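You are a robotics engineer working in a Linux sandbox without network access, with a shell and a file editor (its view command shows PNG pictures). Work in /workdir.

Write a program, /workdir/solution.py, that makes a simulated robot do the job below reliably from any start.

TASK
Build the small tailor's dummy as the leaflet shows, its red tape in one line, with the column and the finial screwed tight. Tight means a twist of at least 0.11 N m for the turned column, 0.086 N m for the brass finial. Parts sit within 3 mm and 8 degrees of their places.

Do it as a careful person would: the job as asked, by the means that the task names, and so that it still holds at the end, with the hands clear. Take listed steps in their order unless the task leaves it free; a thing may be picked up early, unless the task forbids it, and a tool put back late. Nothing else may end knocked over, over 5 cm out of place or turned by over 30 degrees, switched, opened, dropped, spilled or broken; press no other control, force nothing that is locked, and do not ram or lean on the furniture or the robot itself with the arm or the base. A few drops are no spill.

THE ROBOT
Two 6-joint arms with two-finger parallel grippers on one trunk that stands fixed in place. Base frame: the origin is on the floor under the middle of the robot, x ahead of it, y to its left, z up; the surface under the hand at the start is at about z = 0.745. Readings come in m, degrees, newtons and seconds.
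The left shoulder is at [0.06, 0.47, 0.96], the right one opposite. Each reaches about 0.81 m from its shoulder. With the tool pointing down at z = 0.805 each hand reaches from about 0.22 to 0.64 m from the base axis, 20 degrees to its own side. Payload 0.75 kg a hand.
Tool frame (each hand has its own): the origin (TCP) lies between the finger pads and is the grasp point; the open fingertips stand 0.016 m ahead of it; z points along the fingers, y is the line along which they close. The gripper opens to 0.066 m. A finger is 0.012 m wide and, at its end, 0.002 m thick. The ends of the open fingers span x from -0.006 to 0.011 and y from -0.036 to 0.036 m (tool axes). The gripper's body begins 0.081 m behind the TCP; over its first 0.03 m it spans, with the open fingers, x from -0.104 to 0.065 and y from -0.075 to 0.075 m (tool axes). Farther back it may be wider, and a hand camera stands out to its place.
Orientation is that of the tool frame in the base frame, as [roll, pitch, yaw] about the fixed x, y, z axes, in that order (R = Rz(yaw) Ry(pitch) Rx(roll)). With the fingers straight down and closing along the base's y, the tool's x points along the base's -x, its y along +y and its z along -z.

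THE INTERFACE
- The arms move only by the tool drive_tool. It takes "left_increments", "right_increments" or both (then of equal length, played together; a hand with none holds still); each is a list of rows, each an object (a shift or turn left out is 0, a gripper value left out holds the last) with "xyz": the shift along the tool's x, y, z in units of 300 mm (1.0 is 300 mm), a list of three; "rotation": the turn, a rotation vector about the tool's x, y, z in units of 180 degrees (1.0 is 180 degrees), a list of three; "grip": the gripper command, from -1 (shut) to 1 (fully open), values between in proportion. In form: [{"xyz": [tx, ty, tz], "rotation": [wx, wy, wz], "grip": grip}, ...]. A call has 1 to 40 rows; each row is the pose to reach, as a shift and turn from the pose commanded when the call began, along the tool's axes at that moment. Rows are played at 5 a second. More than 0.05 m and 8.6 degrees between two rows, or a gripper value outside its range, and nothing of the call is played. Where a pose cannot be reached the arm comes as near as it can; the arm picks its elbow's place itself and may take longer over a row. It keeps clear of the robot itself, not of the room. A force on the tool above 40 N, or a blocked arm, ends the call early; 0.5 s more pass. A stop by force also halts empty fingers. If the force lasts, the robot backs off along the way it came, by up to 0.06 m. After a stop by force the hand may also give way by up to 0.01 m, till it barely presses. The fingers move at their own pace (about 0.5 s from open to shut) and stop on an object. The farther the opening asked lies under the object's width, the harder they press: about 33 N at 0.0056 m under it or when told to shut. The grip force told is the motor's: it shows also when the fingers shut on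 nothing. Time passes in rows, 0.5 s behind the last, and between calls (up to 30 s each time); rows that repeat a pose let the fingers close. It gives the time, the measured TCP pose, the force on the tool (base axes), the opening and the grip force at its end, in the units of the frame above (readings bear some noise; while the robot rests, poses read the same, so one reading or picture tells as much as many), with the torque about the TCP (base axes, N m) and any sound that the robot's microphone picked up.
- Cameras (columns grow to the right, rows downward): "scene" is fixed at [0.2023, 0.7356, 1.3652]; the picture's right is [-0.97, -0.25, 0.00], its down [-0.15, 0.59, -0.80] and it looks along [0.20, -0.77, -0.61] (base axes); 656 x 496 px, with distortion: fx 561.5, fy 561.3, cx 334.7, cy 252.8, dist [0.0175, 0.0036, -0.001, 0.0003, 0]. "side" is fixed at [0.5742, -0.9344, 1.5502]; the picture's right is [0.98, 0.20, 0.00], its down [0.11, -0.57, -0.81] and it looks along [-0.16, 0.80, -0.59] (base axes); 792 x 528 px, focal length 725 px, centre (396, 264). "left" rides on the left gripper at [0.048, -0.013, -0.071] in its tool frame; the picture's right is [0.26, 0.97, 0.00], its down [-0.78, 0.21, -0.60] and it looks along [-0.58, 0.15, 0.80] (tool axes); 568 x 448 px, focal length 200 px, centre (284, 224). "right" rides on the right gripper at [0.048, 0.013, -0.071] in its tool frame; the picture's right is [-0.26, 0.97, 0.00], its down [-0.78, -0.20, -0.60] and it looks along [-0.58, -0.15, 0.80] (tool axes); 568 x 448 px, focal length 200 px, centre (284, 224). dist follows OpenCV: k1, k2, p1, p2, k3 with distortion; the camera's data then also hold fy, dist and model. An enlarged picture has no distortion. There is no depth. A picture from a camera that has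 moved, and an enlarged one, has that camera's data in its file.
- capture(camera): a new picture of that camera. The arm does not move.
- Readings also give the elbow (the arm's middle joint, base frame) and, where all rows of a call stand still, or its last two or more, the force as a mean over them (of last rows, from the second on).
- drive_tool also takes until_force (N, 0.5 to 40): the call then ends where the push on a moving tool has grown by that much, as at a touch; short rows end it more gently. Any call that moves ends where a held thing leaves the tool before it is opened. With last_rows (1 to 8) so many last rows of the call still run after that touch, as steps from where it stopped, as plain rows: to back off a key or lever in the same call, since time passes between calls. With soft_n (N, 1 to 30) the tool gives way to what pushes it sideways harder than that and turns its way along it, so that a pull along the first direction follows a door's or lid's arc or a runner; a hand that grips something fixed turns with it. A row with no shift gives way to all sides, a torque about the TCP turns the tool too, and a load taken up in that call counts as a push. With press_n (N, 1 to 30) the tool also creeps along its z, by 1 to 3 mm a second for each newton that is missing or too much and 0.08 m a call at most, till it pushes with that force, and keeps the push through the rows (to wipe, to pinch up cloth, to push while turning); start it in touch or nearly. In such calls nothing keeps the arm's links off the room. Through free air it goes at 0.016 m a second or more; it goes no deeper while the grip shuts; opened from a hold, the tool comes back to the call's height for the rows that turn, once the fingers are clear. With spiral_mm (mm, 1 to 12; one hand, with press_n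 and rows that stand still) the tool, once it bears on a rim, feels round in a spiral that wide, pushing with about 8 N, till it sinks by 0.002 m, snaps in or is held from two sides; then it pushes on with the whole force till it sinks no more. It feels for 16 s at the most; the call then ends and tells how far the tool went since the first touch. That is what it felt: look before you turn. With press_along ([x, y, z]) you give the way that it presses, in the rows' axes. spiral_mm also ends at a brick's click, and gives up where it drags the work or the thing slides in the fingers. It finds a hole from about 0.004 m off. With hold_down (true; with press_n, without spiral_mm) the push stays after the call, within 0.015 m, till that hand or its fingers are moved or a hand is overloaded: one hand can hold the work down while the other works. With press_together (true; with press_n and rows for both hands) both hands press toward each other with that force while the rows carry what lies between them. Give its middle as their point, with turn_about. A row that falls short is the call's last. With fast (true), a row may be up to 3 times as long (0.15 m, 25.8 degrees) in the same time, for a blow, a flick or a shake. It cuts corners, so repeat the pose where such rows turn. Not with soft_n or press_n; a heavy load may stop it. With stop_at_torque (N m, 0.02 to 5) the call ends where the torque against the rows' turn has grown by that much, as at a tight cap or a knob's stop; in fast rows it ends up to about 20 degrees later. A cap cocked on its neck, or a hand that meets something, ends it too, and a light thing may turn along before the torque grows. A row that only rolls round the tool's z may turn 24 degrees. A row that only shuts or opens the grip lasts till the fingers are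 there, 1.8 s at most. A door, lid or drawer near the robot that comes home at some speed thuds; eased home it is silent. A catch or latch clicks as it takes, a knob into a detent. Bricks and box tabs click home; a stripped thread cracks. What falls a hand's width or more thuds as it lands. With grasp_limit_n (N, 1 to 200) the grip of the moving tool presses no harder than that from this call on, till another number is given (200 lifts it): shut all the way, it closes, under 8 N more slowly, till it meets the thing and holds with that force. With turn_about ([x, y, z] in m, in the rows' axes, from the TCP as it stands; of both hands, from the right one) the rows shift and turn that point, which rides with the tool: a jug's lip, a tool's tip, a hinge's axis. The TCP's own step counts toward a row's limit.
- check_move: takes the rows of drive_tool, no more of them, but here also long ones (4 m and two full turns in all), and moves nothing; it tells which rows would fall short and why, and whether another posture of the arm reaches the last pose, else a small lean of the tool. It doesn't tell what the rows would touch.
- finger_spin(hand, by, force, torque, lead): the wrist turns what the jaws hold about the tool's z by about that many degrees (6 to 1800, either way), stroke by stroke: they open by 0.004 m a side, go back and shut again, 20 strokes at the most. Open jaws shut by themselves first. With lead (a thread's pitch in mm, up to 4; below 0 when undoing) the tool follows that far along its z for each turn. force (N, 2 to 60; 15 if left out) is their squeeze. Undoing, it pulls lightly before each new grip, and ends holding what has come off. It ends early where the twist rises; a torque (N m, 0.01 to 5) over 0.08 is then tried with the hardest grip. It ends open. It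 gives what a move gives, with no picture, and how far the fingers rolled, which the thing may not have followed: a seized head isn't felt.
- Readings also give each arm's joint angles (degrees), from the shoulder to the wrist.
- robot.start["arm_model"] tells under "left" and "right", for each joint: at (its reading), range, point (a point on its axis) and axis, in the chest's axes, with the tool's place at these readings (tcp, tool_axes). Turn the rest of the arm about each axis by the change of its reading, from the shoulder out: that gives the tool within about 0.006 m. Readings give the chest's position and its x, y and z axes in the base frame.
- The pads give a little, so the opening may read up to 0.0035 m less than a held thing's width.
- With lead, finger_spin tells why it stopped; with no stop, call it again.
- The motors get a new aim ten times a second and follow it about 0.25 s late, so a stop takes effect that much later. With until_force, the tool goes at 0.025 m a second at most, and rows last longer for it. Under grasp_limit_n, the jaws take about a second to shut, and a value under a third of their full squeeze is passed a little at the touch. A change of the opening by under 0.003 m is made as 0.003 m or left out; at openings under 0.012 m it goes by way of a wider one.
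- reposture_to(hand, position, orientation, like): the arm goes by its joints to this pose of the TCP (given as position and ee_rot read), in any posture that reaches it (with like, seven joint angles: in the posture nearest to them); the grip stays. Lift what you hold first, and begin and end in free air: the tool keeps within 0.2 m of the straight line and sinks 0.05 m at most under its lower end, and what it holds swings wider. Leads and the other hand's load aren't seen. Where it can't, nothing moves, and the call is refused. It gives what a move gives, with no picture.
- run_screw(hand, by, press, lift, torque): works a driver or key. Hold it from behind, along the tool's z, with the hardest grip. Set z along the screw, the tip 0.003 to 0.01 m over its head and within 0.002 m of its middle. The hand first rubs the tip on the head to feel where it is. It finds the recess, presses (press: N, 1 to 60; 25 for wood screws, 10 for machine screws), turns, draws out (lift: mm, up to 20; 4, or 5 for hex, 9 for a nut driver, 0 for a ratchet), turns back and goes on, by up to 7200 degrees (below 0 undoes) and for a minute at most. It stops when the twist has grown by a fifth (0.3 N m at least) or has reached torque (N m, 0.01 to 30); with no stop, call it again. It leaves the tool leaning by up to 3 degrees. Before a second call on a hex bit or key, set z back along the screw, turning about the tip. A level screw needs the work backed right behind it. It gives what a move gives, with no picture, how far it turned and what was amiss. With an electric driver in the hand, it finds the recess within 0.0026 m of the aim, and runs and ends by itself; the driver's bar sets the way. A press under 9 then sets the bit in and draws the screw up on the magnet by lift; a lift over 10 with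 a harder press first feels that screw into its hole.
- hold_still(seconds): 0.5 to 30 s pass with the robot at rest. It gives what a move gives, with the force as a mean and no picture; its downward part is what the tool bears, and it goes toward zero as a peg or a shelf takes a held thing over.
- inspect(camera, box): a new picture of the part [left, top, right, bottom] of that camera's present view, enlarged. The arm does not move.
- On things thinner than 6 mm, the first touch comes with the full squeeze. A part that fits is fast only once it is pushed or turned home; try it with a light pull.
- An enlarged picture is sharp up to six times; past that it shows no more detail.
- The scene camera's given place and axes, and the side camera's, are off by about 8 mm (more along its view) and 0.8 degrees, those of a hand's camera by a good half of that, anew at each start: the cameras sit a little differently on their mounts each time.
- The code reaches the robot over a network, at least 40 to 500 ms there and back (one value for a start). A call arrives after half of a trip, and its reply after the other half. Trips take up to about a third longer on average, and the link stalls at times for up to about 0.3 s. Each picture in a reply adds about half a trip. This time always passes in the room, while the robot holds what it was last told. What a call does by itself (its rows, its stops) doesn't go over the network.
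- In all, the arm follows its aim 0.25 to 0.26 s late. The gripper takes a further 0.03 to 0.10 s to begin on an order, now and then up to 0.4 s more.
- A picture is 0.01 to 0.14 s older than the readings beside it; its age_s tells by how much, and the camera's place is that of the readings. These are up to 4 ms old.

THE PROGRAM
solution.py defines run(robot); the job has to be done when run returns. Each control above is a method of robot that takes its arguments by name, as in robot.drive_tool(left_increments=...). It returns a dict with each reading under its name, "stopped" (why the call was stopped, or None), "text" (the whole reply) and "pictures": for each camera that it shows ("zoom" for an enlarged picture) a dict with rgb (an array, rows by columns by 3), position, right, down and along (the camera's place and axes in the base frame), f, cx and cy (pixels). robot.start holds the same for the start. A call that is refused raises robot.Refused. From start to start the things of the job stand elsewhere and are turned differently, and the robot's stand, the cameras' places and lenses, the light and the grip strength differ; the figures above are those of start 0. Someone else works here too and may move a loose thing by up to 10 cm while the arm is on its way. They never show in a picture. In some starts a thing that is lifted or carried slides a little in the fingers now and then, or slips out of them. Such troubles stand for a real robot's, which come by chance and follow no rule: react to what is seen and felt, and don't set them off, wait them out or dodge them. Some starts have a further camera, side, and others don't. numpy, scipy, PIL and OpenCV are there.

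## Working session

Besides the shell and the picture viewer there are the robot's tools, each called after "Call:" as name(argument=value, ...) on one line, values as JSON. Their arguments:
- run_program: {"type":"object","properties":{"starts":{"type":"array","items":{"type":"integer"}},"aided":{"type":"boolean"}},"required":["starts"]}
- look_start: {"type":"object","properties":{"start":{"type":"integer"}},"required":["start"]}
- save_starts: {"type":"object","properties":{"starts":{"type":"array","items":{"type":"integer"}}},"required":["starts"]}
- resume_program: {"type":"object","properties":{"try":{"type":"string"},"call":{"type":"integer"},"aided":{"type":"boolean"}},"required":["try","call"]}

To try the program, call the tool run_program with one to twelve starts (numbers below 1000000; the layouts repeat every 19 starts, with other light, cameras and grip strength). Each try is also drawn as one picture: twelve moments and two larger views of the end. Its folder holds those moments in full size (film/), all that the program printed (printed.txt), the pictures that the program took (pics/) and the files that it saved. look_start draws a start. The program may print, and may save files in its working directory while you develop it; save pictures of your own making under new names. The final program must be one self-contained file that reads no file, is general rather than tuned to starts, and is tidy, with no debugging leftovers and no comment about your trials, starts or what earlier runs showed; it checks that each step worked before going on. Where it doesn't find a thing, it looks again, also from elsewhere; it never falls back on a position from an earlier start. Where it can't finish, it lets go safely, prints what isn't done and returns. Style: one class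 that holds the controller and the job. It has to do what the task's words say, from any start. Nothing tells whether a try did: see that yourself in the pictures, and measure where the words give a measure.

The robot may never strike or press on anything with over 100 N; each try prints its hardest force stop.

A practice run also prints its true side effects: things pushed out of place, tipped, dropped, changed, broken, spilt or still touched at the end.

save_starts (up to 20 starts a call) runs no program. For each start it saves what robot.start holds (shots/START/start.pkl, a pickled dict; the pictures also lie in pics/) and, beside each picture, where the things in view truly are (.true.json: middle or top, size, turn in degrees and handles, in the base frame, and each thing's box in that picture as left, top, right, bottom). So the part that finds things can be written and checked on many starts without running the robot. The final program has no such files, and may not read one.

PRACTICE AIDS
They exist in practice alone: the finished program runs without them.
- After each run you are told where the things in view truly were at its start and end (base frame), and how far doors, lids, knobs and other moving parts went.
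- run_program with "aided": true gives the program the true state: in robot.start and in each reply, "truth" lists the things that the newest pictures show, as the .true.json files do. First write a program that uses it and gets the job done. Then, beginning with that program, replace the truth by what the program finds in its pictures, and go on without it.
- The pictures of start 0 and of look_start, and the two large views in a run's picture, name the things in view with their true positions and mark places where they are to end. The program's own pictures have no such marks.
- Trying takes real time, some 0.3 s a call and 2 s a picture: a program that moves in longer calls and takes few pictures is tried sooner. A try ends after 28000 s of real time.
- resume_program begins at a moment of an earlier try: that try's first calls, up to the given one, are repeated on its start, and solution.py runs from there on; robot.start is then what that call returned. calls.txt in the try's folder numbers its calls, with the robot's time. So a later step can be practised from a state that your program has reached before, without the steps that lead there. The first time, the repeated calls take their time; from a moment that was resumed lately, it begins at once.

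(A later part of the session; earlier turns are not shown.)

Call:
run_program(starts=[236,237,238,239,240,241,242,243,244,245,246,247])

```text
start 236: the program ran to its end; ended at 1408 s after 1039 calls; force stops 0; side effects: none; picture: runs/054_start236/film.png
truly, at the start (base frame, m): dummy foot middle [0.263, 0.228, 0.76], turned -91.0 degrees; brass collar middle [0.258, 0.376, 0.75], turned -76.0 degrees; hip block middle [0.435, -0.03, 0.772], turned -85.0 degrees; waist block middle [0.535, 0.39, 0.77], turned -83.0 degrees; chest block middle [0.24, 0.059, 0.768], turned 19.0 degrees; shoulder block middle [0.414, 0.454, 0.771], turned -20.0 degrees; neck block middle [0.456, 0.253, 0.764], turned 88.0 degrees; neck disc middle [0.217, 0.481, 0.75], turned 134.0 degrees; turned column middle [0.524, 0.152, 0.761], turned -125.0 degrees; brass finial middle [0.442, 0.377, 0.759], turned -29.0 degrees; leaflet middle [0.704, 0.132, 0.878], turned -84.0 degrees
truly, at the end (base frame, m): dummy foot middle [0.261, 0.229, 0.76], turned -92.0 degrees; brass collar middle [0.261, 0.229, 0.827], turned -50.0 degrees; hip block middle [0.262, 0.229, 0.86], turned -108.0 degrees; waist block middle [0.262, 0.228, 0.902], turned -108.0 degrees; chest block middle [0.258, 0.23, 0.941], turned -108.0 degrees; shoulder block middle [0.258, 0.23, 0.981], turned -108.0 degrees; neck block middle [0.26, 0.229, 1.016], turned -109.0 degrees; neck disc middle [0.26, 0.229, 1.024], turned 134.0 degrees; turned column middle [0.261, 0.229, 0.808], turned -114.0 degrees; brass finial middle [0.26, 0.229, 1.044], turned 96.0 degrees; new rubber middle [0.344, -0.74, 0.765], turned -90.0 degrees; wooden rest middle [0.344, -0.74, 0.753], turned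 -90.0 degrees; clamp bar middle [0.44, -0.74, 0.751], turned -87.0 degrees
Trouble with 9 parts fitted: the left arm was stopped: stopped in row 10 (left hand): the held thing left the tool; the commanded pose is now the measured one.
The dummy is built.

start 237: the program ran to its end; ended at 1512 s after 1252 calls; force stops 0; side effects: none; picture: runs/054_start237/film.png
truly, at the start (base frame, m): dummy foot middle [0.386, 0.219, 0.76], turned -81.0 degrees; brass collar middle [0.292, 0.401, 0.75], turned 96.0 degrees; hip block middle [0.387, -0.113, 0.772], turned 115.0 degrees; waist block middle [0.542, 0.546, 0.77], turned -22.0 degrees; chest block middle [0.491, 0.041, 0.768], turned -120.0 degrees; shoulder block middle [0.398, 0.375, 0.771], turned -37.0 degrees; neck block middle [0.532, 0.153, 0.764], turned 89.0 degrees; neck disc middle [0.491, 0.375, 0.75], turned 43.0 degrees; turned column middle [0.229, 0.208, 0.761], turned -137.0 degrees; brass finial middle [0.491, 0.307, 0.759], turned 83.0 degrees; leaflet middle [0.692, 0.239, 0.878], turned -92.0 degrees
truly, at the end (base frame, m): dummy foot middle [0.384, 0.22, 0.76], turned -82.0 degrees; brass collar middle [0.384, 0.22, 0.827], turned 73.0 degrees; hip block middle [0.385, 0.219, 0.86], turned -117.0 degrees; waist block middle [0.384, 0.22, 0.902], turned -117.0 degrees; chest block middle [0.381, 0.221, 0.941], turned -117.0 degrees; shoulder block middle [0.381, 0.221, 0.981], turned -117.0 degrees; neck block middle [0.383, 0.22, 1.016], turned -119.0 degrees; neck disc middle [0.382, 0.22, 1.024], turned 48.0 degrees; turned column middle [0.384, 0.22, 0.808], turned -150.0 degrees; brass finial middle [0.383, 0.22, 1.044], turned 3.0 degrees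; new rubber middle [0.344, -0.74, 0.765], turned -90.0 degrees; wooden rest middle [0.344, -0.74, 0.753], turned -90.0 degrees; clamp bar middle [0.44, -0.74, 0.751], turned -87.0 degrees
The dummy is built.

start 238: the program ran to its end; ended at 1433 s after 1140 calls; force stops 0; side effects: none; picture: runs/054_start238/film.png
truly, at the start (base frame, m): dummy foot middle [0.511, 0.056, 0.76], turned 11.0 degrees; brass collar middle [0.376, 0.251, 0.75], turned 44.0 degrees; hip block middle [0.341, -0.006, 0.772], turned 137.0 degrees; waist block middle [0.574, 0.346, 0.77], turned -78.0 degrees; chest block middle [0.517, -0.165, 0.768], turned 142.0 degrees; shoulder block middle [0.491, 0.511, 0.771], turned 143.0 degrees; neck block middle [0.476, 0.346, 0.764], turned -160.0 degrees; neck disc middle [0.378, 0.548, 0.75], turned 138.0 degrees; turned column middle [0.301, 0.157, 0.761], turned -91.0 degrees; brass finial middle [0.397, 0.166, 0.759], turned 46.0 degrees
truly, at the end (base frame, m): dummy foot middle [0.396, 0.174, 0.76], turned 15.0 degrees; brass collar middle [0.397, 0.174, 0.827], turned 47.0 degrees; hip block middle [0.398, 0.174, 0.86], turned -119.0 degrees; waist block middle [0.398, 0.174, 0.902], turned -119.0 degrees; chest block middle [0.395, 0.176, 0.941], turned -119.0 degrees; shoulder block middle [0.396, 0.176, 0.981], turned -119.0 degrees; neck block middle [0.398, 0.175, 1.016], turned -121.0 degrees; neck disc middle [0.398, 0.175, 1.024], turned 92.0 degrees; turned column middle [0.396, 0.174, 0.808], turned -169.0 degrees; brass finial middle [0.398, 0.175, 1.044], turned -41.0 degrees; new rubber middle [0.394, -0.84, 0.765], turned -90.0 degrees; wooden rest middle [0.394, -0.84,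 0.753], turned -90.0 degrees; clamp bar middle [0.49, -0.84, 0.751], turned -87.0 degrees
The dummy is built.

start 239: the program ran to its end; ended at 1305 s after 1095 calls; force stops 0; side effects: none; picture: runs/054_start239/film.png
truly, at the start (base frame, m): dummy foot middle [0.45, 0.313, 0.76], turned -11.0 degrees; brass collar middle [0.35, 0.643, 0.75], turned 94.0 degrees; hip block middle [0.387, 0.112, 0.772], turned -105.0 degrees; waist block middle [0.268, 0.522, 0.77], turned 134.0 degrees; chest block middle [0.369, -0.112, 0.768], turned -131.0 degrees; shoulder block middle [0.478, 0.511, 0.771], turned 58.0 degrees; neck block middle [0.474, 0.009, 0.764], turned -90.0 degrees; neck disc middle [0.481, 0.167, 0.75], turned -52.0 degrees; turned column middle [0.58, 0.275, 0.761], turned 71.0 degrees; brass finial middle [0.457, 0.094, 0.759], turned 2.0 degrees; leaflet middle [0.745, 0.219, 0.878], turned -90.0 degrees
truly, at the end (base frame, m): dummy foot middle [0.341, 0.229, 0.76], turned 2.0 degrees; brass collar middle [0.341, 0.229, 0.827], turned 24.0 degrees; hip block middle [0.342, 0.229, 0.86], turned -113.0 degrees; waist block middle [0.342, 0.229, 0.902], turned -113.0 degrees; chest block middle [0.339, 0.23, 0.941], turned -113.0 degrees; shoulder block middle [0.34, 0.23, 0.981], turned -113.0 degrees; neck block middle [0.341, 0.229, 1.016], turned -115.0 degrees; neck disc middle [0.341, 0.229, 1.024], turned 169.0 degrees; turned column middle [0.341, 0.229, 0.808], turned -91.0 degrees; brass finial middle [0.341, 0.229, 1.044], turned -87.0 degrees; new rubber middle [0.394, -0.74, 0.765], turned -90.0 degrees; wooden rest middle [0.394, -0.74, 0.753], turned -90.0 degrees; clamp bar middle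 [0.49, -0.74, 0.751], turned -87.0 degrees
The dummy is built.

start 240: the program ran to its end; ended at 1355 s after 1083 calls; force stops 0; side effects: none; picture: runs/054_start240/film.png
truly, at the start (base frame, m): dummy foot middle [0.319, 0.247, 0.76], turned -106.0 degrees; brass collar middle [0.495, 0.303, 0.75], turned 95.0 degrees; hip block middle [0.456, -0.157, 0.772], turned -112.0 degrees; waist block middle [0.378, 0.522, 0.77], turned -73.0 degrees; chest block middle [0.331, -0.056, 0.768], turned 51.0 degrees; shoulder block middle [0.522, 0.443, 0.771], turned 24.0 degrees; neck block middle [0.353, 0.046, 0.764], turned -107.0 degrees; neck disc middle [0.473, 0.165, 0.75], turned -118.0 degrees; turned column middle [0.473, 0.071, 0.761], turned 117.0 degrees; brass finial middle [0.585, 0.213, 0.759], turned 63.0 degrees; leaflet middle [0.749, 0.175, 0.878], turned -95.0 degrees
truly, at the end (base frame, m): dummy foot middle [0.319, 0.247, 0.76], turned -106.0 degrees; brass collar middle [0.319, 0.247, 0.827], turned 82.0 degrees; hip block middle [0.319, 0.246, 0.86], turned -111.0 degrees; waist block middle [0.319, 0.246, 0.902], turned -111.0 degrees; chest block middle [0.316, 0.247, 0.941], turned -111.0 degrees; shoulder block middle [0.316, 0.247, 0.981], turned -111.0 degrees; neck block middle [0.318, 0.246, 1.016], turned -113.0 degrees; neck disc middle [0.318, 0.246, 1.024], turned -176.0 degrees; turned column middle [0.319, 0.247, 0.808], turned -70.0 degrees; brass finial middle [0.318, 0.246, 1.044], turned -23.0 degrees; new rubber middle [0.394, -0.74, 0.765], turned -90.0 degrees; wooden rest middle [0.394, -0.74, 0.753], turned -90.0 degrees; clamp bar middle [0.49, -0.74, 0.751], turned -87.0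 degrees
The dummy is built.

start 241: the program ran to its end; ended at 1552 s after 1144 calls; force stops 0; side effects: none; picture: runs/054_start241/film.png
truly, at the start (base frame, m): dummy foot middle [0.319, 0.199, 0.76], turned 172.0 degrees; brass collar middle [0.548, 0.264, 0.75], turned 91.0 degrees; hip block middle [0.543, -0.155, 0.772], turned 133.0 degrees; waist block middle [0.403, 0.512, 0.77], turned 58.0 degrees; chest block middle [0.36, 0.037, 0.768], turned -175.0 degrees; shoulder block middle [0.305, 0.386, 0.771], turned -40.0 degrees; neck block middle [0.332, -0.101, 0.764], turned 39.0 degrees; neck disc middle [0.493, 0.163, 0.75], turned -159.0 degrees; turned column middle [0.556, -0.025, 0.761], turned 10.0 degrees; brass finial middle [0.517, 0.448, 0.759], turned -163.0 degrees
truly, at the end (base frame, m): dummy foot middle [0.319, 0.199, 0.76], turned 172.0 degrees; brass collar middle [0.32, 0.198, 0.827], turned 165.0 degrees; hip block middle [0.321, 0.198, 0.86], turned -114.0 degrees; waist block middle [0.321, 0.198, 0.902], turned -114.0 degrees; chest block middle [0.318, 0.199, 0.941], turned -114.0 degrees; shoulder block middle [0.319, 0.199, 0.981], turned -114.0 degrees; neck block middle [0.321, 0.198, 1.016], turned -116.0 degrees; neck disc middle [0.321, 0.198, 1.024], turned 146.0 degrees; turned column middle [0.319, 0.199, 0.808], turned 46.0 degrees; brass finial middle [0.321, 0.198, 1.044], turned 103.0 degrees; new rubber middle [0.344, -0.69, 0.765], turned -90.0 degrees; wooden rest middle [0.344, -0.69, 0.753], turned -90.0 degrees; clamp bar middle [0.44, -0.69, 0.751], turned -87.0 degrees; leaflet middle [0.703, 0.292, 0.878], turned -89.0 degrees
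Trouble with 1 parts fitted: the left arm was stopped: stopped in row 12 (left hand): the held thing left the tool; the commanded pose is now the measured one.
The dummy is built.

start 242: the program ran to its end; ended at 1416 s after 1197 calls; force stops 0; side effects: none; picture: runs/054_start242/film.png
truly, at the start (base frame, m): dummy foot middle [0.476, -0.073, 0.76], turned 65.0 degrees; brass collar middle [0.548, 0.392, 0.75], turned -133.0 degrees; hip block middle [0.452, -0.307, 0.772], turned -92.0 degrees; waist block middle [0.546, 0.264, 0.77], turned 2.0 degrees; chest block middle [0.29, -0.243, 0.768], turned -4.0 degrees; shoulder block middle [0.377, 0.235, 0.771], turned -52.0 degrees; neck block middle [0.589, 0.115, 0.764], turned -51.0 degrees; neck disc middle [0.393, 0.07, 0.75], turned 158.0 degrees; turned column middle [0.285, 0.03, 0.761], turned -90.0 degrees; brass finial middle [0.517, 0.185, 0.759], turned 33.0 degrees; leaflet middle [0.753, 0.161, 0.878], turned -95.0 degrees
truly, at the end (base frame, m): dummy foot middle [0.336, 0.124, 0.76], turned 60.0 degrees; brass collar middle [0.336, 0.124, 0.827], turned 80.0 degrees; hip block middle [0.337, 0.123, 0.86], turned -118.0 degrees; waist block middle [0.337, 0.123, 0.902], turned -118.0 degrees; chest block middle [0.334, 0.125, 0.941], turned -118.0 degrees; shoulder block middle [0.335, 0.125, 0.981], turned -118.0 degrees; neck block middle [0.337, 0.124, 1.016], turned -120.0 degrees; neck disc middle [0.338, 0.124, 1.024], turned 98.0 degrees; turned column middle [0.336, 0.124, 0.808], turned -125.0 degrees; brass finial middle [0.337, 0.124, 1.044], turned -89.0 degrees; new rubber middle [0.394, -0.84, 0.765], turned -90.0 degrees; wooden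 rest middle [0.394, -0.84, 0.753], turned -90.0 degrees
Trouble with 0 parts fitted: the right arm was stopped: stopped in row 6 (right hand): the held thing left the tool; the commanded pose is now the measured one.
Trouble with 0 parts fitted: the right arm was stopped: stopped in row 26 (right hand): the held thing left the tool; the commanded pose is now the measured one.
Trouble with 3 parts fitted: the right arm was stopped: stopped in row 9 (right hand): the held thing left the tool; the commanded pose is now the measured one.
The dummy is built.

start 243: the program ran to its end; ended at 1759 s after 1187 calls; force stops 0; side effects: none; picture: runs/054_start243/film.png
truly, at the start (base frame, m): dummy foot middle [0.343, 0.323, 0.76], turned -7.0 degrees; brass collar middle [0.308, 0.105, 0.75], turned -62.0 degrees; hip block middle [0.513, -0.05, 0.772], turned 152.0 degrees; waist block middle [0.298, 0.487, 0.77], turned 151.0 degrees; chest block middle [0.369, -0.015, 0.768], turned 17.0 degrees; shoulder block middle [0.425, 0.552, 0.771], turned 160.0 degrees; neck block middle [0.465, 0.335, 0.764], turned 3.0 degrees; neck disc middle [0.4, 0.201, 0.75], turned -85.0 degrees; turned column middle [0.496, 0.21, 0.761], turned -88.0 degrees; brass finial middle [0.454, 0.08, 0.759], turned -156.0 degrees; leaflet middle [0.642, 0.244, 0.878], turned -92.0 degrees
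truly, at the end (base frame, m): dummy foot middle [0.316, 0.246, 0.76], turned -5.0 degrees; brass collar middle [0.316, 0.246, 0.827], turned 46.0 degrees; hip block middle [0.316, 0.246, 0.86], turned -111.0 degrees; waist block middle [0.316, 0.246, 0.902], turned -111.0 degrees; chest block middle [0.313, 0.247, 0.941], turned -111.0 degrees; shoulder block middle [0.313, 0.247, 0.981], turned -111.0 degrees; neck block middle [0.315, 0.246, 1.016], turned -112.0 degrees; neck disc middle [0.315, 0.246, 1.024], turned -103.0 degrees; turned column middle [0.316, 0.246, 0.808], turned -86.0 degrees; brass finial middle [0.315, 0.246, 1.044], turned 141.0 degrees; new rubber middle [0.344, -0.74, 0.765], turned -90.0 degrees; wooden rest middle [0.344, -0.74, 0.753], turned -90.0 degrees; clamp bar middle [0.44, -0.74, 0.751], turned -87.0 degrees; leaflet middle [0.642, 0.244, 0.878], turned -92.0 degrees
Trouble with 2 parts fitted: the left arm was stopped: stopped in row 9 (left hand): the held thing left the tool; the commanded pose is now the measured one.
Trouble with 5 parts fitted: the left arm was stopped: stopped in row 6 (left hand): the held thing left the tool; the commanded pose is now the measured one.
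The dummy is built.

start 244: the program ran to its end; ended at 566 s after 430 calls; force stops 0; side effects: none; picture: runs/054_start244/film.png
truly, at the start (base frame, m): dummy foot middle [0.395, 0.34, 0.76], turned -28.0 degrees; brass collar middle [0.375, 0.197, 0.75], turned 13.0 degrees; hip block middle [0.286, 0.02, 0.772], turned 101.0 degrees; waist block middle [0.296, 0.546, 0.77], turned 55.0 degrees; chest block middle [0.376, -0.154, 0.768], turned -95.0 degrees; shoulder block middle [0.619, 0.462, 0.771], turned 13.0 degrees; neck block middle [0.3, 0.119, 0.764], turned -15.0 degrees; neck disc middle [0.519, 0.496, 0.75], turned 88.0 degrees; turned column middle [0.466, 0.19, 0.761], turned 50.0 degrees; brass finial middle [0.372, 0.586, 0.759], turned -141.0 degrees; leaflet middle [0.678, 0.188, 0.878], turned -92.0 degrees
truly, at the end (base frame, m): dummy foot middle [0.32, 0.241, 0.76], turned -11.0 degrees; brass collar middle [0.392, 0.1, 0.75], turned 7.0 degrees; hip block middle [0.286, 0.02, 0.772], turned 101.0 degrees; waist block middle [0.296, 0.546, 0.77], turned 55.0 degrees; chest block middle [0.471, 0.179, 0.768], turned -61.0 degrees; shoulder block middle [0.619, 0.462, 0.771], turned 13.0 degrees; neck block middle [0.3, 0.119, 0.764], turned -15.0 degrees; neck disc middle [0.519, 0.496, 0.75], turned 88.0 degrees; turned column middle [0.571, 0.308, 0.761], turned -22.0 degrees; brass finial middle [0.372, 0.586, 0.759], turned -141.0 degrees; new rubber middle [0.344, -0.74, 0.765], turned -90.0 degrees; wooden rest middle [0.344, -0.74, 0.753], turned -90.0 degrees; clamp bar middle [0.44, -0.74, 0.751], turned -87.0 degrees
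Trouble with 0 parts fitted: the foot is not where it was.
Trouble with 1 parts fitted: the left arm was stopped: stopped in row 11 (left hand): the held thing left the tool; the commanded pose is now the measured one.
Trouble with 1 parts fitted: the left arm was stopped: stopped in row 5 (left hand): the held thing left the tool; the commanded pose is now the measured one.
Trouble with 1 parts fitted: no hand can fit the column from where it is.
Trouble with 1 parts fitted: no hand can fit the column from where it is.
Trouble with 1 parts fitted: no hand can fit the column from where it is.
Trouble with 1 parts fitted: no hand can fit the column from where it is.
Trouble with 1 parts fitted: no hand can fit the column from where it is.
Trouble with 1 parts fitted: no hand can fit the column from where it is.
Trouble with 1 parts fitted: no hand can fit the column from where it is.
Trouble with 1 parts fitted: no hand can fit the column from where it is.
Trouble with 1 parts fitted: no hand can fit the column from where it is.
Trouble with 1 parts fitted: no hand can fit the column from where it is.
Trouble with 1 parts fitted: no hand can fit the column from where it is.
Trouble with 1 parts fitted: no hand can fit the column from where it is.
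Trouble with 1 parts fitted: no hand can fit the column from where it is.
Trouble with 1 parts fitted: no hand can fit the column from where it is.
Not fitted right: column, collar, hip, waist, chest, shoulder, neck, disc, finial.

start 245: the program ran to its end; ended at 1509 s after 1165 calls; force stops 0; side effects: none; picture: runs/054_start245/film.png
truly, at the start (base frame, m): dummy foot middle [0.309, 0.125, 0.76], turned -157.0 degrees; brass collar middle [0.598, 0.279, 0.75], turned 38.0 degrees; hip block middle [0.526, -0.088, 0.772], turned -94.0 degrees; waist block middle [0.398, 0.269, 0.77], turned 155.0 degrees; chest block middle [0.329, -0.161, 0.768], turned 155.0 degrees; shoulder block middle [0.654, 0.374, 0.771], turned -88.0 degrees; neck block middle [0.499, -0.002, 0.764], turned 59.0 degrees; neck disc middle [0.515, 0.327, 0.75], turned 111.0 degrees; turned column middle [0.475, 0.159, 0.761], turned 77.0 degrees; brass finial middle [0.549, 0.13, 0.759], turned -102.0 degrees; leaflet middle [0.758, 0.056, 0.878], turned -85.0 degrees
truly, at the end (base frame, m): dummy foot middle [0.307, 0.126, 0.76], turned -158.0 degrees; brass collar middle [0.307, 0.126, 0.827], turned 29.0 degrees; hip block middle [0.308, 0.126, 0.86], turned -116.0 degrees; waist block middle [0.308, 0.126, 0.902], turned -116.0 degrees; chest block middle [0.305, 0.128, 0.941], turned -116.0 degrees; shoulder block middle [0.305, 0.128, 0.981], turned -116.0 degrees; neck block middle [0.307, 0.127, 1.016], turned -117.0 degrees; neck disc middle [0.307, 0.127, 1.024], turned 94.0 degrees; turned column middle [0.307, 0.126, 0.808], turned -88.0 degrees; brass finial middle [0.307, 0.127, 1.044], turned 130.0 degrees; new rubber middle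 [0.394, -0.84, 0.765], turned -90.0 degrees; wooden rest middle [0.394, -0.84, 0.753], turned -90.0 degrees
Trouble with 1 parts fitted: the left arm was stopped: stopped in row 5 (left hand): the held thing left the tool; the commanded pose is now the measured one.
Trouble with 1 parts fitted: the left arm was stopped: stopped in row 6 (left hand): the held thing left the tool; the commanded pose is now the measured one.
Trouble with 1 parts fitted: the finial does not lie as it seemed.
Trouble with 6 parts fitted: the left arm was stopped: stopped in row 7 (left hand): the held thing left the tool; the commanded pose is now the measured one.
The dummy is built.

start 246: the program ran to its end; ended at 1255 s after 1211 calls; force stops 0; side effects: none; picture: runs/054_start246/film.png
truly, at the start (base frame, m): dummy foot middle [0.379, 0.229, 0.76], turned -10.0 degrees; brass collar middle [0.394, 0.429, 0.75], turned 172.0 degrees; hip block middle [0.501, -0.035, 0.772], turned 128.0 degrees; waist block middle [0.503, 0.364, 0.77], turned -22.0 degrees; chest block middle [0.507, 0.136, 0.768], turned -93.0 degrees; shoulder block middle [0.477, 0.508, 0.771], turned 17.0 degrees; neck block middle [0.256, 0.341, 0.764], turned -73.0 degrees; neck disc middle [0.205, 0.553, 0.75], turned 110.0 degrees; turned column middle [0.34, -0.074, 0.761], turned -101.0 degrees; brass finial middle [0.278, 0.104, 0.759], turned -126.0 degrees; leaflet middle [0.703, 0.273, 0.878], turned -95.0 degrees
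truly, at the end (base frame, m): dummy foot middle [0.364, 0.221, 0.76], turned -9.0 degrees; brass collar middle [0.363, 0.221, 0.827], turned 140.0 degrees; hip block middle [0.364, 0.22, 0.86], turned -117.0 degrees; waist block middle [0.364, 0.221, 0.902], turned -117.0 degrees; chest block middle [0.361, 0.222, 0.941], turned -117.0 degrees; shoulder block middle [0.361, 0.222, 0.981], turned -117.0 degrees; neck block middle [0.363, 0.221, 1.016], turned -119.0 degrees; neck disc middle [0.363, 0.221, 1.024], turned -26.0 degrees; turned column middle [0.364, 0.221, 0.808], turned 59.0 degrees; brass finial middle [0.363, 0.221, 1.044], turned -165.0 degrees; new rubber middle [0.344, -0.74, 0.765], turned -90.0 degrees; wooden rest middle [0.344, -0.74, 0.753], turned -90.0 degrees; clamp bar middle [0.44, -0.74, 0.751], turned -87.0 degrees; leaflet middle [0.703, 0.273, 0.878], turned -95.0 degrees
Trouble with 6 parts fitted: the left arm was stopped: stopped in row 21 (left hand): the held thing left the tool; the commanded pose is now the measured one.
The dummy is built.

start 247: the program ran to its end; ended at 1702 s after 1162 calls; force stops 0; side effects: none; picture: runs/054_start247/film.png
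truly, at the start (base frame, m): dummy foot middle [0.315, 0.116, 0.76], turned -161.0 degrees; brass collar middle [0.348, -0.06, 0.75], turned -157.0 degrees; hip block middle [0.524, 0.104, 0.772], turned 91.0 degrees; waist block middle [0.582, 0.282, 0.77], turned 42.0 degrees; chest block middle [0.441, -0.068, 0.768], turned -179.0 degrees; shoulder block middle [0.437, 0.257, 0.771], turned -163.0 degrees; neck block middle [0.587, -0.198, 0.764], turned 20.0 degrees; neck disc middle [0.331, 0.334, 0.75], turned 170.0 degrees; turned column middle [0.331, -0.236, 0.761], turned 11.0 degrees; brass finial middle [0.448, 0.018, 0.759], turned -146.0 degrees; leaflet middle [0.744, 0.104, 0.878], turned -91.0 degrees
truly, at the end (base frame, m): dummy foot middle [0.315, 0.116, 0.76], turned -161.0 degrees; brass collar middle [0.315, 0.116, 0.827], turned -169.0 degrees; hip block middle [0.316, 0.116, 0.86], turned -117.0 degrees; waist block middle [0.316, 0.117, 0.902], turned -117.0 degrees; chest block middle [0.313, 0.119, 0.941], turned -117.0 degrees; shoulder block middle [0.314, 0.119, 0.981], turned -118.0 degrees; neck block middle [0.315, 0.118, 1.016], turned -119.0 degrees; neck disc middle [0.315, 0.117, 1.024], turned 144.0 degrees; turned column middle [0.315, 0.116, 0.808], turned 54.0 degrees; brass finial middle [0.315, 0.118, 1.044], turned -156.0 degrees; new rubber middle [0.394, -0.84, 0.765], turned -90.0 degrees; wooden rest middle [0.394, -0.84, 0.753], turned -90.0 degrees; clamp bar middle [0.49, -0.84, 0.751], turned -87.0 degrees
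Trouble with 3 parts fitted: the left arm was stopped: stopped in row 8 (left hand): the held thing left the tool; the commanded pose is now the measured one.
The dummy is built.
```

View /workdir/runs/054_start244/film.png

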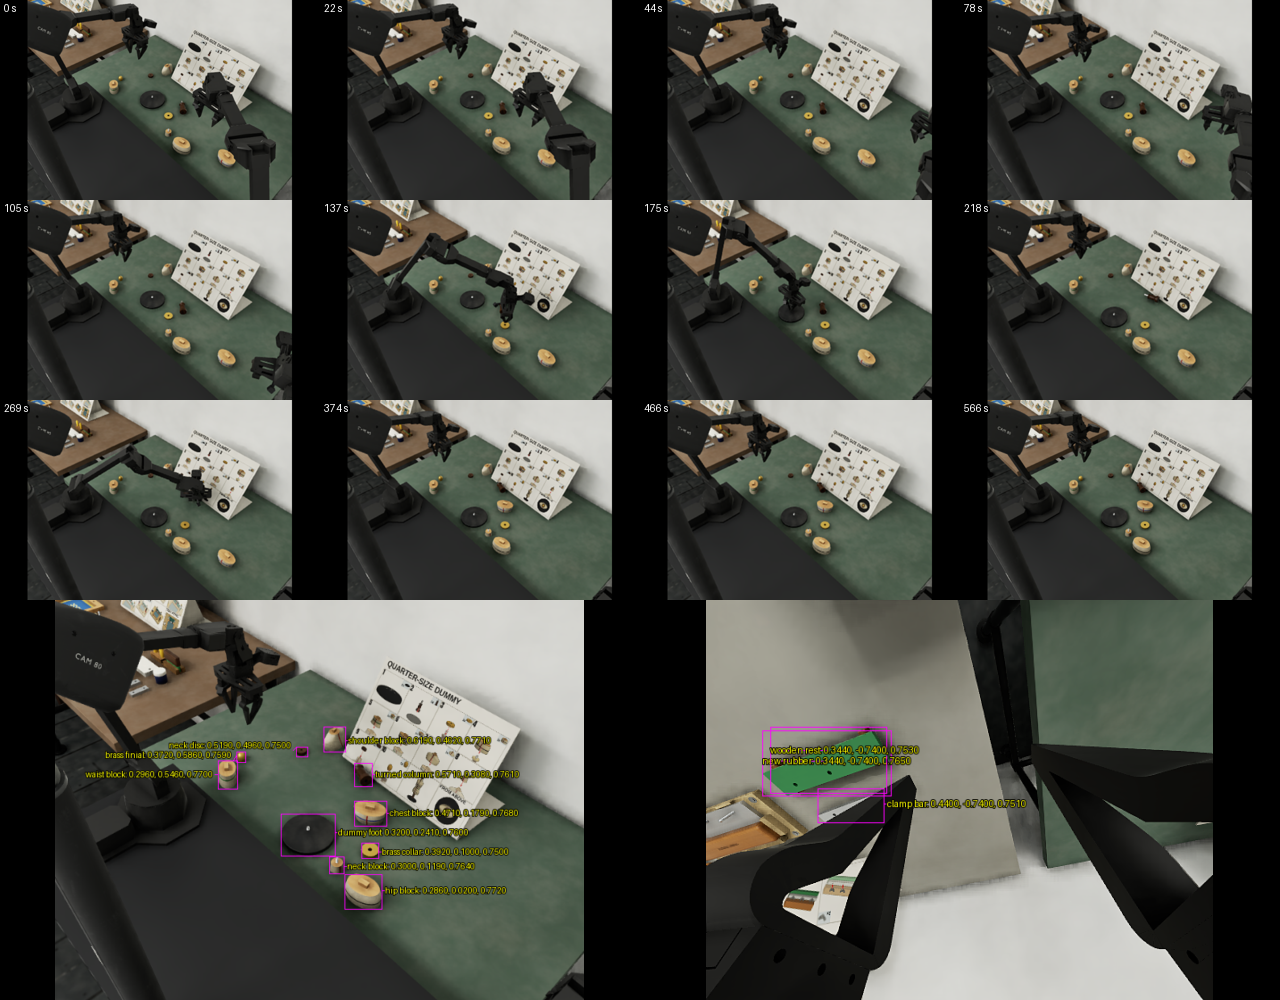

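```bash
cd /workdir && cp dev/main.py dev/final_054.py && cp -r src dev/src_054 && wc -l src/*.py && ls runs/054_start244 && tail -40 runs/054_start244/calls.txt | cut -c1-160
```

```text
   228 src/a_geometry.py
   574 src/b_vision.py
   323 src/c_filter.py
   118 src/d_motion.py
   119 src/e_travel.py
   129 src/e_tsearch.py
   226 src/f_plan.py
   165 src/g_handle.py
   307 src/h_build.py
  2189 total
calls.txt
film
film.png
pics
printed.txt
solution.py
391 509.1 s reposture_to
392 512.1 s drive_tool
393 512.4 s inspect
394 514.3 s inspect
395 516.4 s reposture_to
396 519.3 s drive_tool
397 520.7 s drive_tool
398 520.9 s inspect
399 522.1 s inspect
400 522.8 s inspect
401 523.3 s inspect
402 524.4 s reposture_to
403 527.4 s drive_tool
404 527.6 s inspect
405 529.7 s inspect
406 531.9 s reposture_to
407 535.3 s drive_tool
408 536.6 s drive_tool
409 536.9 s inspect
410 538.4 s inspect
411 539.1 s inspect
412 539.6 s inspect
413 540.8 s reposture_to
414 544.2 s drive_tool
415 544.4 s inspect
416 546.5 s inspect
417 548.4 s reposture_to
418 551.7 s drive_tool
419 553.0 s drive_tool
420 553.3 s inspect
421 554.7 s inspect
422 555.4 s inspect
423 556.2 s inspect
424 556.9 s inspect
425 559.7 s inspect
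426 560.1 s inspect
427 560.6 s inspect
428 561.3 s inspect
429 562.5 s reposture_to
430 565.6 s drive_tool
```

```bash
cd /workdir && cat src/f_plan.py src/g_handle.py
```

```text
    # ---- planning

    def whim(self, count=None):
        """Noise for the planner's ratings, so that what has gone wrong is tried another way."""
        return self.random.normal(0, 0.15 * min(self.setbacks, 4), count)

    def daring(self):
        """By how much the planner's margins shrink once several attempts have come to nothing."""
        return np.clip(self.setbacks - 2, 0, 5) * MM

    def ease(self, hand, tool, gap, around):
        """How well a hand can go straight in to a pose: None if not at all, else up to 1."""
        postures = []
        for pose in (tool, tool @ shift(z=-BACK_OFF), shift(z=LIFT) @ tool):
            postures.append(self.joints_for(hand, pose))
            if not in_range(postures[-1]):
                return None
        postures = np.array(postures)
        room = min(self.clearance(hand, joints, gap, around, other_arm=False)
                   for joints in postures)
        slack = np.minimum(postures - JOINT_RANGE[0], JOINT_RANGE[1] - postures).min()
        bend = abs(postures[:, 4]).min() - WRIST_BEND
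        if (room < 3 * MM - self.daring() or min(slack, bend) < 0.03
                or np.ptp(postures, axis=0).max() > 0.6):
            return None
        return min(room / 0.02, slack / 0.25, bend / 0.2, 1) - 0.08 * abs(postures[0, [3, 5]]).sum()

    def good_grasps(self, name, around, hands=SIDE, tilts=TILTS):
        """The grasps of a part that these hands can make, the best first."""
        pose, good = self.pose(name), []
        for hand in hands:
            for grasp in grasps(name, pose, tilts, FINGER_ROOM - self.daring()):
                ease = self.ease(hand, pose @ grasp.tool, grasp.opening, around)
                if ease is not None:
                    crosswise = grasp.width > (HOLDS[name][2] if upright(pose) else 20) * MM + MM
                    grasp.hand = hand
                    grasp.rating = ease - abs(grasp.tilt) / 50 - 0.3 * crosswise + self.whim()
                    good.append(grasp)
        return sorted(good, key=lambda grasp: -grasp.rating)

    def seat(self, name):
        """Where a part belongs; the dummy faces the robot, one shoulder toward the helping arm."""
        if name == 'foot':
            return frame(position=[*self.site, TABLE_Z])
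        base, height = SEATS[name]
        below = self.pose(base) if base in self.built else self.seat(base)
        yaw = heading(below[:, 0] if SHAPES[base].taped else SHOULDER[HELPER] - below[:3, 3])
        return frame(rot_z(yaw), apply(below, [0, 0, height * MM]))

    def in_its_turn(self, name):
        """The surroundings as they will be when a part's turn has come."""
        before = ORDER[:ORDER.index(name)]
        dummy = [apply(self.seat(part), self.cloud[part]) for part in before]
        return self.surroundings(BUILDER, ignore=[*before, name], extra=dummy)

    @staticmethod
    def set_downs(hand, tool, pose, place):
        """A held part's pose on the table, moved to a place and turned in ways that suit a hand."""
        pose = shift(z=place[2] - TABLE_Z) @ pose
        axes = (pose @ tool)[:3, :3]
        pointing = axes[:, 2] if axes[2, 2] > -0.98 else -axes[:, 0]
        ahead = pointing if pose[2, 2] > 0.7 else -pose[:, 2]
        outward = heading(place - SHOULDER[hand]) - heading(ahead)
        return [frame(rot_z(outward + turn), [*place[:2], 0]) @ pose
                for turn in (0, 0.45, -0.45, 0.9, -0.9, 1.5, -1.5, 2.2, -2.2)]

    def plan_fit(self, name):
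        """A grasp with which a hand can take a part to its seat, and its turn there; or None."""
        if not upright(self.pose(name)) or not self.tape_known(name):
            return None
        around, seat, plans = self.in_its_turn(name), self.seat(name), []
        choice = ([BUILDER], [0]) if name in THREADS else (SIDE, TILTS[:-2])
        for grasp in self.good_grasps(name, around, *choice):
            if plans and grasp.rating < max(plan[0] for plan in plans) - 1:
                break
            turns = self.set_downs(grasp.hand, grasp.tool, shift(z=TABLE_Z), seat[:3, 3])
            for pose in [seat] if SHAPES[name].taped else turns:
                ease = self.ease(grasp.hand, pose @ grasp.tool, grasp.opening, around)
                if ease is not None:
                    stroke = self.joints_for(grasp.hand, pose @ grasp.tool)[5] * (name in THREADS)
                    plans.append((grasp.rating + ease + 0.25 * stroke, grasp, inverse(seat) @ pose))
        return max(plans, key=lambda plan: plan[0])[1:] if plans else None

    def lane_distance(self, points, site):
        """How far points are from the foot on its way to a site."""
        start = self.pose('foot')[:2, 3]
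        lane = np.linspace(start, site, 30)
        return cKDTree(lane).query(points[:, :2])[0] - SHAPES['foot'].radius

    def in_the_lane(self, site):
        return [name for name in self.loose_parts() if name != 'foot' and self.lane_distance(
            apply(self.pose(name), self.cloud[name][::3]), site).min() < 0.012]

    def free_spots(self, name, radius):
        """Places on the table with room for a part, the roomiest and handiest first."""
        spots = np.mgrid[0.27:0.54:0.02, -0.3:0.61:0.02, TABLE_Z:1].reshape(3, -1).T
        around = self.surroundings(BUILDER, ignore=[name]).tree.data
        room = cKDTree(around[around[:, 2] < TABLE_Z + 0.11, :2]).query(spots[:, :2])[0]
        room = np.minimum(room, self.lane_distance(spots, self.site)) - radius
        reach = np.linalg.norm((spots - SHOULDER[BUILDER])[:, :2], axis=1)
        cost = (np.maximum(abs(reach - 0.41) - 0.09, 0) + 2 * np.maximum(0.04 - room, 0)
                + 0.15 * np.linalg.norm(spots - self.pose(name)[:3, 3], axis=1)
                + 0.03 * self.whim(len(spots)))
        chosen = []
        for i in np.argsort(cost):
            if (room[i] > 0.016 and reach[i] > 0.27
                    and all(math.dist(spots[i], spot) > 0.025 for spot in chosen)):
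                chosen.append(spots[i])
        return chosen

    def is_easy(self, hand, pose, grasp, around):
        return (self.ease(hand, pose @ grasp.tool, grasp.opening, around) or 0) > 0.1

    def plan_relay(self, name):
        """A grasp and a place that make a part handy, or are a step toward that; or None."""
        def standing(tool):
            return laid(name, np.eye(3))

        def tipped(tool):
            return laid(name, swung(np.eye(3), tool, safe_lean(name)))

        def on_its_side(tool):
            if upside_down(pose):
                return laid(name, swung(pose[:3, :3], tool, 90 * DEG))
            hinge = unit(np.cross(pose[:3, 2], [0, 0, 1])) * (lean(pose) - 90 * DEG)
            return laid(name, Rotation.from_rotvec(hinge).as_matrix() @ pose[:3, :3])

        def as_it_is(tool):
            return laid(name, pose[:3, :3])

        def handy(spot):
            return any(self.is_easy(BUILDER, shift(*spot), grasp, later)
                       for grasp in grasps(name, shift(*spot), [0]))

        def nearer(spot):
            builder = SHOULDER[BUILDER][:2]
            return math.dist(spot[:2], builder) < math.dist(pose[:2, 3], builder) - 0.05

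        def can_be_stood_up(place):
            return any(self.is_easy(hand, place, grasp, around)
                       for grasp in raisers for hand in SIDE)

        def any_will_do(_):
            return True

        pose, options = self.pose(name), {}
        around, later = self.surroundings(BUILDER, ignore=[name]), self.in_its_turn(name)
        for grasp in self.good_grasps(name, around):
            options.setdefault((grasp.hand, *np.round(grasp.tool[2, :3], 1)), grasp)
        raisers = [grasp for grasp in grasps(name, pose, TILTS)
                   if grasp.tool[2, 2] < -0.15 and clears_table(tipped(grasp.tool) @ grasp.tool)]
        aims = [(standing, spot_test, any_will_do) for spot_test in (handy, nearer, any_will_do)]
        if lean(pose) > 112 * DEG:
            aims = [(on_its_side, any_will_do, any_will_do), (as_it_is, nearer, any_will_do)]
        elif not upright(pose):
            aims += [(tipped, any_will_do, any_will_do), (as_it_is, any_will_do, can_be_stood_up),
                     (as_it_is, nearer, any_will_do)]
        for attitude, spot_test, place_test in aims:
            holds = [grasp for grasp in options.values()
                     if clears_table(attitude(grasp.tool) @ grasp.tool)]
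            radius = SHAPES[name].radius if attitude is standing else extent(name)
            for spot in filter(spot_test, self.free_spots(name, radius) if holds else []):
                for grasp in holds:
                    for place in self.set_downs(grasp.hand, grasp.tool, attitude(grasp.tool), spot):
                        if self.is_easy(grasp.hand, place, grasp, around) and place_test(place):
                            return grasp, place
        return None

    def plan_nudge(self, name):
        """A hand, its pose behind a part, and a way to push that toward open ground; or None."""
        centre = apply(self.pose(name), middle(name))
        offsets = apply(self.pose(name), self.cloud[name]) - centre
        around, others = self.surroundings(BUILDER), self.surroundings(BUILDER, ignore=[name])
        goal = [*self.free_spots(name, 0.05), *self.free_spots(name, 0), (0.4, 0.2, 0)][0]
        ways = sorted(circle(16), key=lambda along: along @ unit(centre - goal) + self.whim())
        for along in ways[:10]:
            ahead = centre + offsets + along * np.array([0.02, 0.04, NUDGE])[:, None, None]
            if others.tree.query(ahead)[0].min() < 3 * MM or ahead[..., 0].min() < DECK_EDGE[0]:
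                continue
            for behind, tilt, yaw, hand in itertools.product((0.015, 0.035), TILTS, range(8), SIDE):
                tip = centre + along * ((offsets @ along).min() - behind)
                axes = rot_z(heading(along) + yaw * math.pi / 4) @ rot_y(tilt * DEG) @ DOWN
                tool = frame(axes, [*tip[:2], TABLE_Z + 0.006]) @ shift(z=-TIP)
                way = along * (behind + NUDGE)
                if self.ease(hand, tool, NUDGE_GAP, around) is not None and self.can_sweep(
                        hand, tool, way, NUDGE_GAP, others):
                    return hand, tool, way
        return None

    def can_sweep(self, hand, tool, way, gap, around):
        """Whether a hand can carry a pose along a level way."""
        tools = [shift(*way * part) @ tool for part in np.linspace(0, 1, 5)]
        return (np.ptp([self.joints_for(hand, tool) for tool in tools], axis=0).max() < 1.2
                and all(self.ease(hand, tool, gap, around) is not None for tool in tools))

    @staticmethod
    def suits(site, margin):
        """Whether the builder reaches over a dummy at this site, and the helper up to it."""
        return (site[0] > 0.25 + margin and math.dist(site, SHOULDER[BUILDER][:2]) < 0.47 - margin
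                and math.dist(site, SHOULDER[HELPER][:2]) < 0.765 - margin)

    def choose_site(self):
        here = self.pose('foot')[:2, 3]
        if self.suits(here, 0):
            return here
        sites = np.mgrid[0.2:0.5:0.01, 0:0.3:0.01].reshape(2, -1).T
        return min((site for site in sites if self.suits(site, 0.02)),
                   key=lambda site: math.dist(site, here) + 0.15 * len(self.in_the_lane(site)))

    def plan_slide(self):
        """A grasp of the foot's stud and how far it can slide the foot toward its site; or None."""
        pose, around = self.pose('foot'), self.surroundings(BUILDER, ignore=['foot'])
        along = np.append(unit(self.site - pose[:2, 3]), 0)

        def rating(grasp):
            """The jaws should close along the way, and the arm's soft first joint bear little."""
            lever = np.cross(pose[:3, 3] - SHOULDER[grasp.hand], along)[2]
            return grasp.rating + 0.6 * abs(along @ (pose @ grasp.tool)[:3, 1]) - 2.5 * abs(lever)

        choice = sorted(self.good_grasps('foot', around), key=rating, reverse=True)
        for share, grasp in itertools.product((1, 0.6, 0.3), choice):
            way = np.append(self.site - pose[:2, 3], 0) * share
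            if self.can_sweep(grasp.hand, pose @ grasp.tool, way, grasp.opening, around):
                return grasp, way
        return None

    # ---- handling parts

    def tool_for(self, name, pose):
        """The tool pose that gives a held part this pose."""
        return pose @ inverse(self.pose(name)) @ self.pose(self.parent[name])

    def confirm(self, name, cameras):
        """Measures a resting part and gives the cameras that saw it; else it counts as lost.

        Less outline will do where glare or shade has already made the part seem gone.
        """
        overlooked = math.dist(self.last_seen.get(name, (0, 0)), self.pose(name)[:2, 3]) < 0.01
        share = SHARE - 0.12 * min(self.setbacks, 2) * overlooked
        for slack in (1, 5):
            self.loosen(name, on_table(self.pose(name), slack, slack))
            witnesses = self.look(name, cameras, share)
            if witnesses:
                return witnesses
        self.forget(name)
        raise Trouble(f'the {name} is not where it was')

    def reconsider(self, name, hand):
        """Checks from close by whether a part rests in another way than it seemed from afar."""
        seeming = self.pose(name)
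        self.forget(name)
        self.search([hand])
        if name in self.parts():
            raise Trouble(f'the {name} does not lie as it seemed')
        self.attach(name, None, seeming, on_table(seeming, 3, 3))

    def check_hold(self, hand, name, cameras):
        """Measures a held part, which may have slid in the fingers; tells if it was seen."""
        if self.gap(hand) < 2 * MM:
            raise Trouble(f'the {name} has slipped out of the fingers')
        witnesses = []
        for slack, enough in ((1, 2), (3, 1), (6, 1), (12, 1)):
            self.loosen(name, spread(slack, 2 * slack))
            witnesses += self.look(name, cameras)
            if len(witnesses) >= enough:
                return True
        return False

    def take_hold(self, name, grasp):
        hand = grasp.hand
        self.park(OTHER[hand])
        self.grip(hand, grasp.opening)
        self.go(hand, self.pose(name) @ grasp.tool @ shift(z=-BACK_OFF))
        if hand not in self.confirm(name, [hand, *self.fixed_cameras]) and name in AMBIGUOUS:
            self.reconsider(name, hand)
        self.move(hand, self.pose(name) @ grasp.tool @ shift(z=-0.02))
        self.confirm(name, [hand, *self.fixed_cameras])
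        self.settle(hand, self.pose(name) @ grasp.tool, MM)
        self.grip(hand, 0)
        if not -5 * MM < self.gap(hand) - grasp.width < 3 * MM:
            raise Trouble(f'the fingers did not close on the {name} as they should')
        self.hand_over(name, hand, spread(0.7, 1.5))
        self.taken_from = None

    def pick(self, name, grasp):
        self.take_hold(name, grasp)
        self.taken_from = self.pose(name)
        self.move(grasp.hand, shift(z=LIFT) @ self.pose(grasp.hand), 0.04)
        self.check_hold(grasp.hand, name, [grasp.hand, *self.fixed_cameras])

    def let_go(self, hand):
        """Opens the fingers and draws them back."""
        self.grip(hand, self.gap(hand) + 2 * FINGER_ROOM)
        self.move(hand, self.pose(hand) @ shift(z=-BACK_OFF))

    def put(self, hand, name, place):
        self.go(hand, self.tool_for(name, shift(z=LIFT) @ place))
        self.check_hold(hand, name, [hand, *self.fixed_cameras])
        self.move(hand, self.tool_for(name, shift(z=0.006) @ place))
        self.creep(hand, self.tool_for(name, shift(z=-0.001) @ place))
        slack = 1.5 if lean(place) < 3 * DEG else 5
        if lean(place) < 45 * DEG:
            place = frame(rot_z(heading(place[:, 0])), [*place[:2, 3], TABLE_Z])
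        self.attach(name, None, place, on_table(place, slack, slack))
        self.let_go(hand)
        self.confirm(name, [hand, *self.fixed_cameras])

    def relay(self, name):
        """Moves a part to a better place on the table; tells if there was a way."""
        plan = self.plan_relay(name)
        if plan is not None:
            grasp, place = plan
            self.pick(name, grasp)
            self.put(grasp.hand, name, place)
        return plan is not None

    def nudge(self, name):
        """Pushes a part that cannot be grasped toward open ground; tells if there was a way."""
        plan = self.plan_nudge(name)
        if plan is not None:
            hand, tool, way = plan
            self.park(OTHER[hand])
            self.grip(hand, NUDGE_GAP)
            self.go(hand, tool @ shift(z=-BACK_OFF))
            self.confirm(name, [hand, *self.fixed_cameras])
            self.move(hand, tool)
            self.settle(hand, tool, 1.5 * MM)
            self.attach(name, None, shift(*NUDGE * unit(way)) @ self.pose(name), spread(0, 0))
            self.forget(name)
            self.creep(hand, shift(*way) @ tool, speed=0.025)
            self.move(hand, self.pose(hand) @ shift(z=-BACK_OFF))
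            self.park(hand)
        return plan is not None

    def neighbours(self, name):
        """The light, loose parts that are too close to a part for a finger to pass easily."""
        tree = cKDTree(apply(self.pose(name), self.cloud[name]))
        room = {other: tree.query(apply(self.pose(other), self.cloud[other]))[0].min()
                for other in self.loose_parts() if other not in (name, 'foot')}
        return [other for other in sorted(room, key=room.get) if room[other] < 0.035]

    def rearrange(self, names):
        """Moves one of some parts, or else one that hems it in; tells if there was a way."""
        names = dict.fromkeys(itertools.chain(names, *map(self.neighbours, names)))
        return any(way(name) for way in (self.relay, self.nudge) for name in names)

    def prepare(self, name):
        """Gets a part to where it can be fitted from; gives the plan for that, or None."""
        for _ in range(8):
            self.hunt(name)
            self.look_for_tape(name)
            plan = self.plan_fit(name)
            if plan is not None or not self.rearrange([name]):
                return plan
            self.keep_track()
        return None

    def place_foot(self):
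        """Slides the foot, which is too heavy to lift, to where both arms can work on the dummy."""
        for count in range(12):
            self.hunt('foot')
            self.built, self.site = ['foot'], self.site if count else self.choose_site()
            self.hunt('column')
            if self.suits(self.pose('foot')[:2, 3], 0) or self.is_on_dummy('column'):
                return
            self.built = []
            obstacles = self.in_the_lane(self.site)
            if obstacles:
                if not self.rearrange(obstacles):
                    break
            else:
                plan = self.plan_slide()
                if plan is None:
                    break
                self.slide_foot(*plan)
            self.keep_track()
        raise Trouble('the foot cannot be brought within reach of both arms')

    def slide_foot(self, grasp, way):
        """Drags the foot by its stud, as far as the arm manages, and sees where it has got to."""
        hand = grasp.hand
        self.take_hold('foot', grasp)
        pull = way + 0.008 * unit(way) + [0, 0, MM]
        with contextlib.suppress(Trouble):
            self.creep(hand, shift(*pull) @ self.pose(hand), speed=0.025)
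        self.creep(hand, self.pose(hand))
        pose = frame(position=[*self.pose('foot')[:2, 3], TABLE_Z])
        self.attach('foot', None, pose, on_table(pose, 6, 1))
        self.let_go(hand)
        self.confirm('foot', [hand, *self.fixed_cameras])
```

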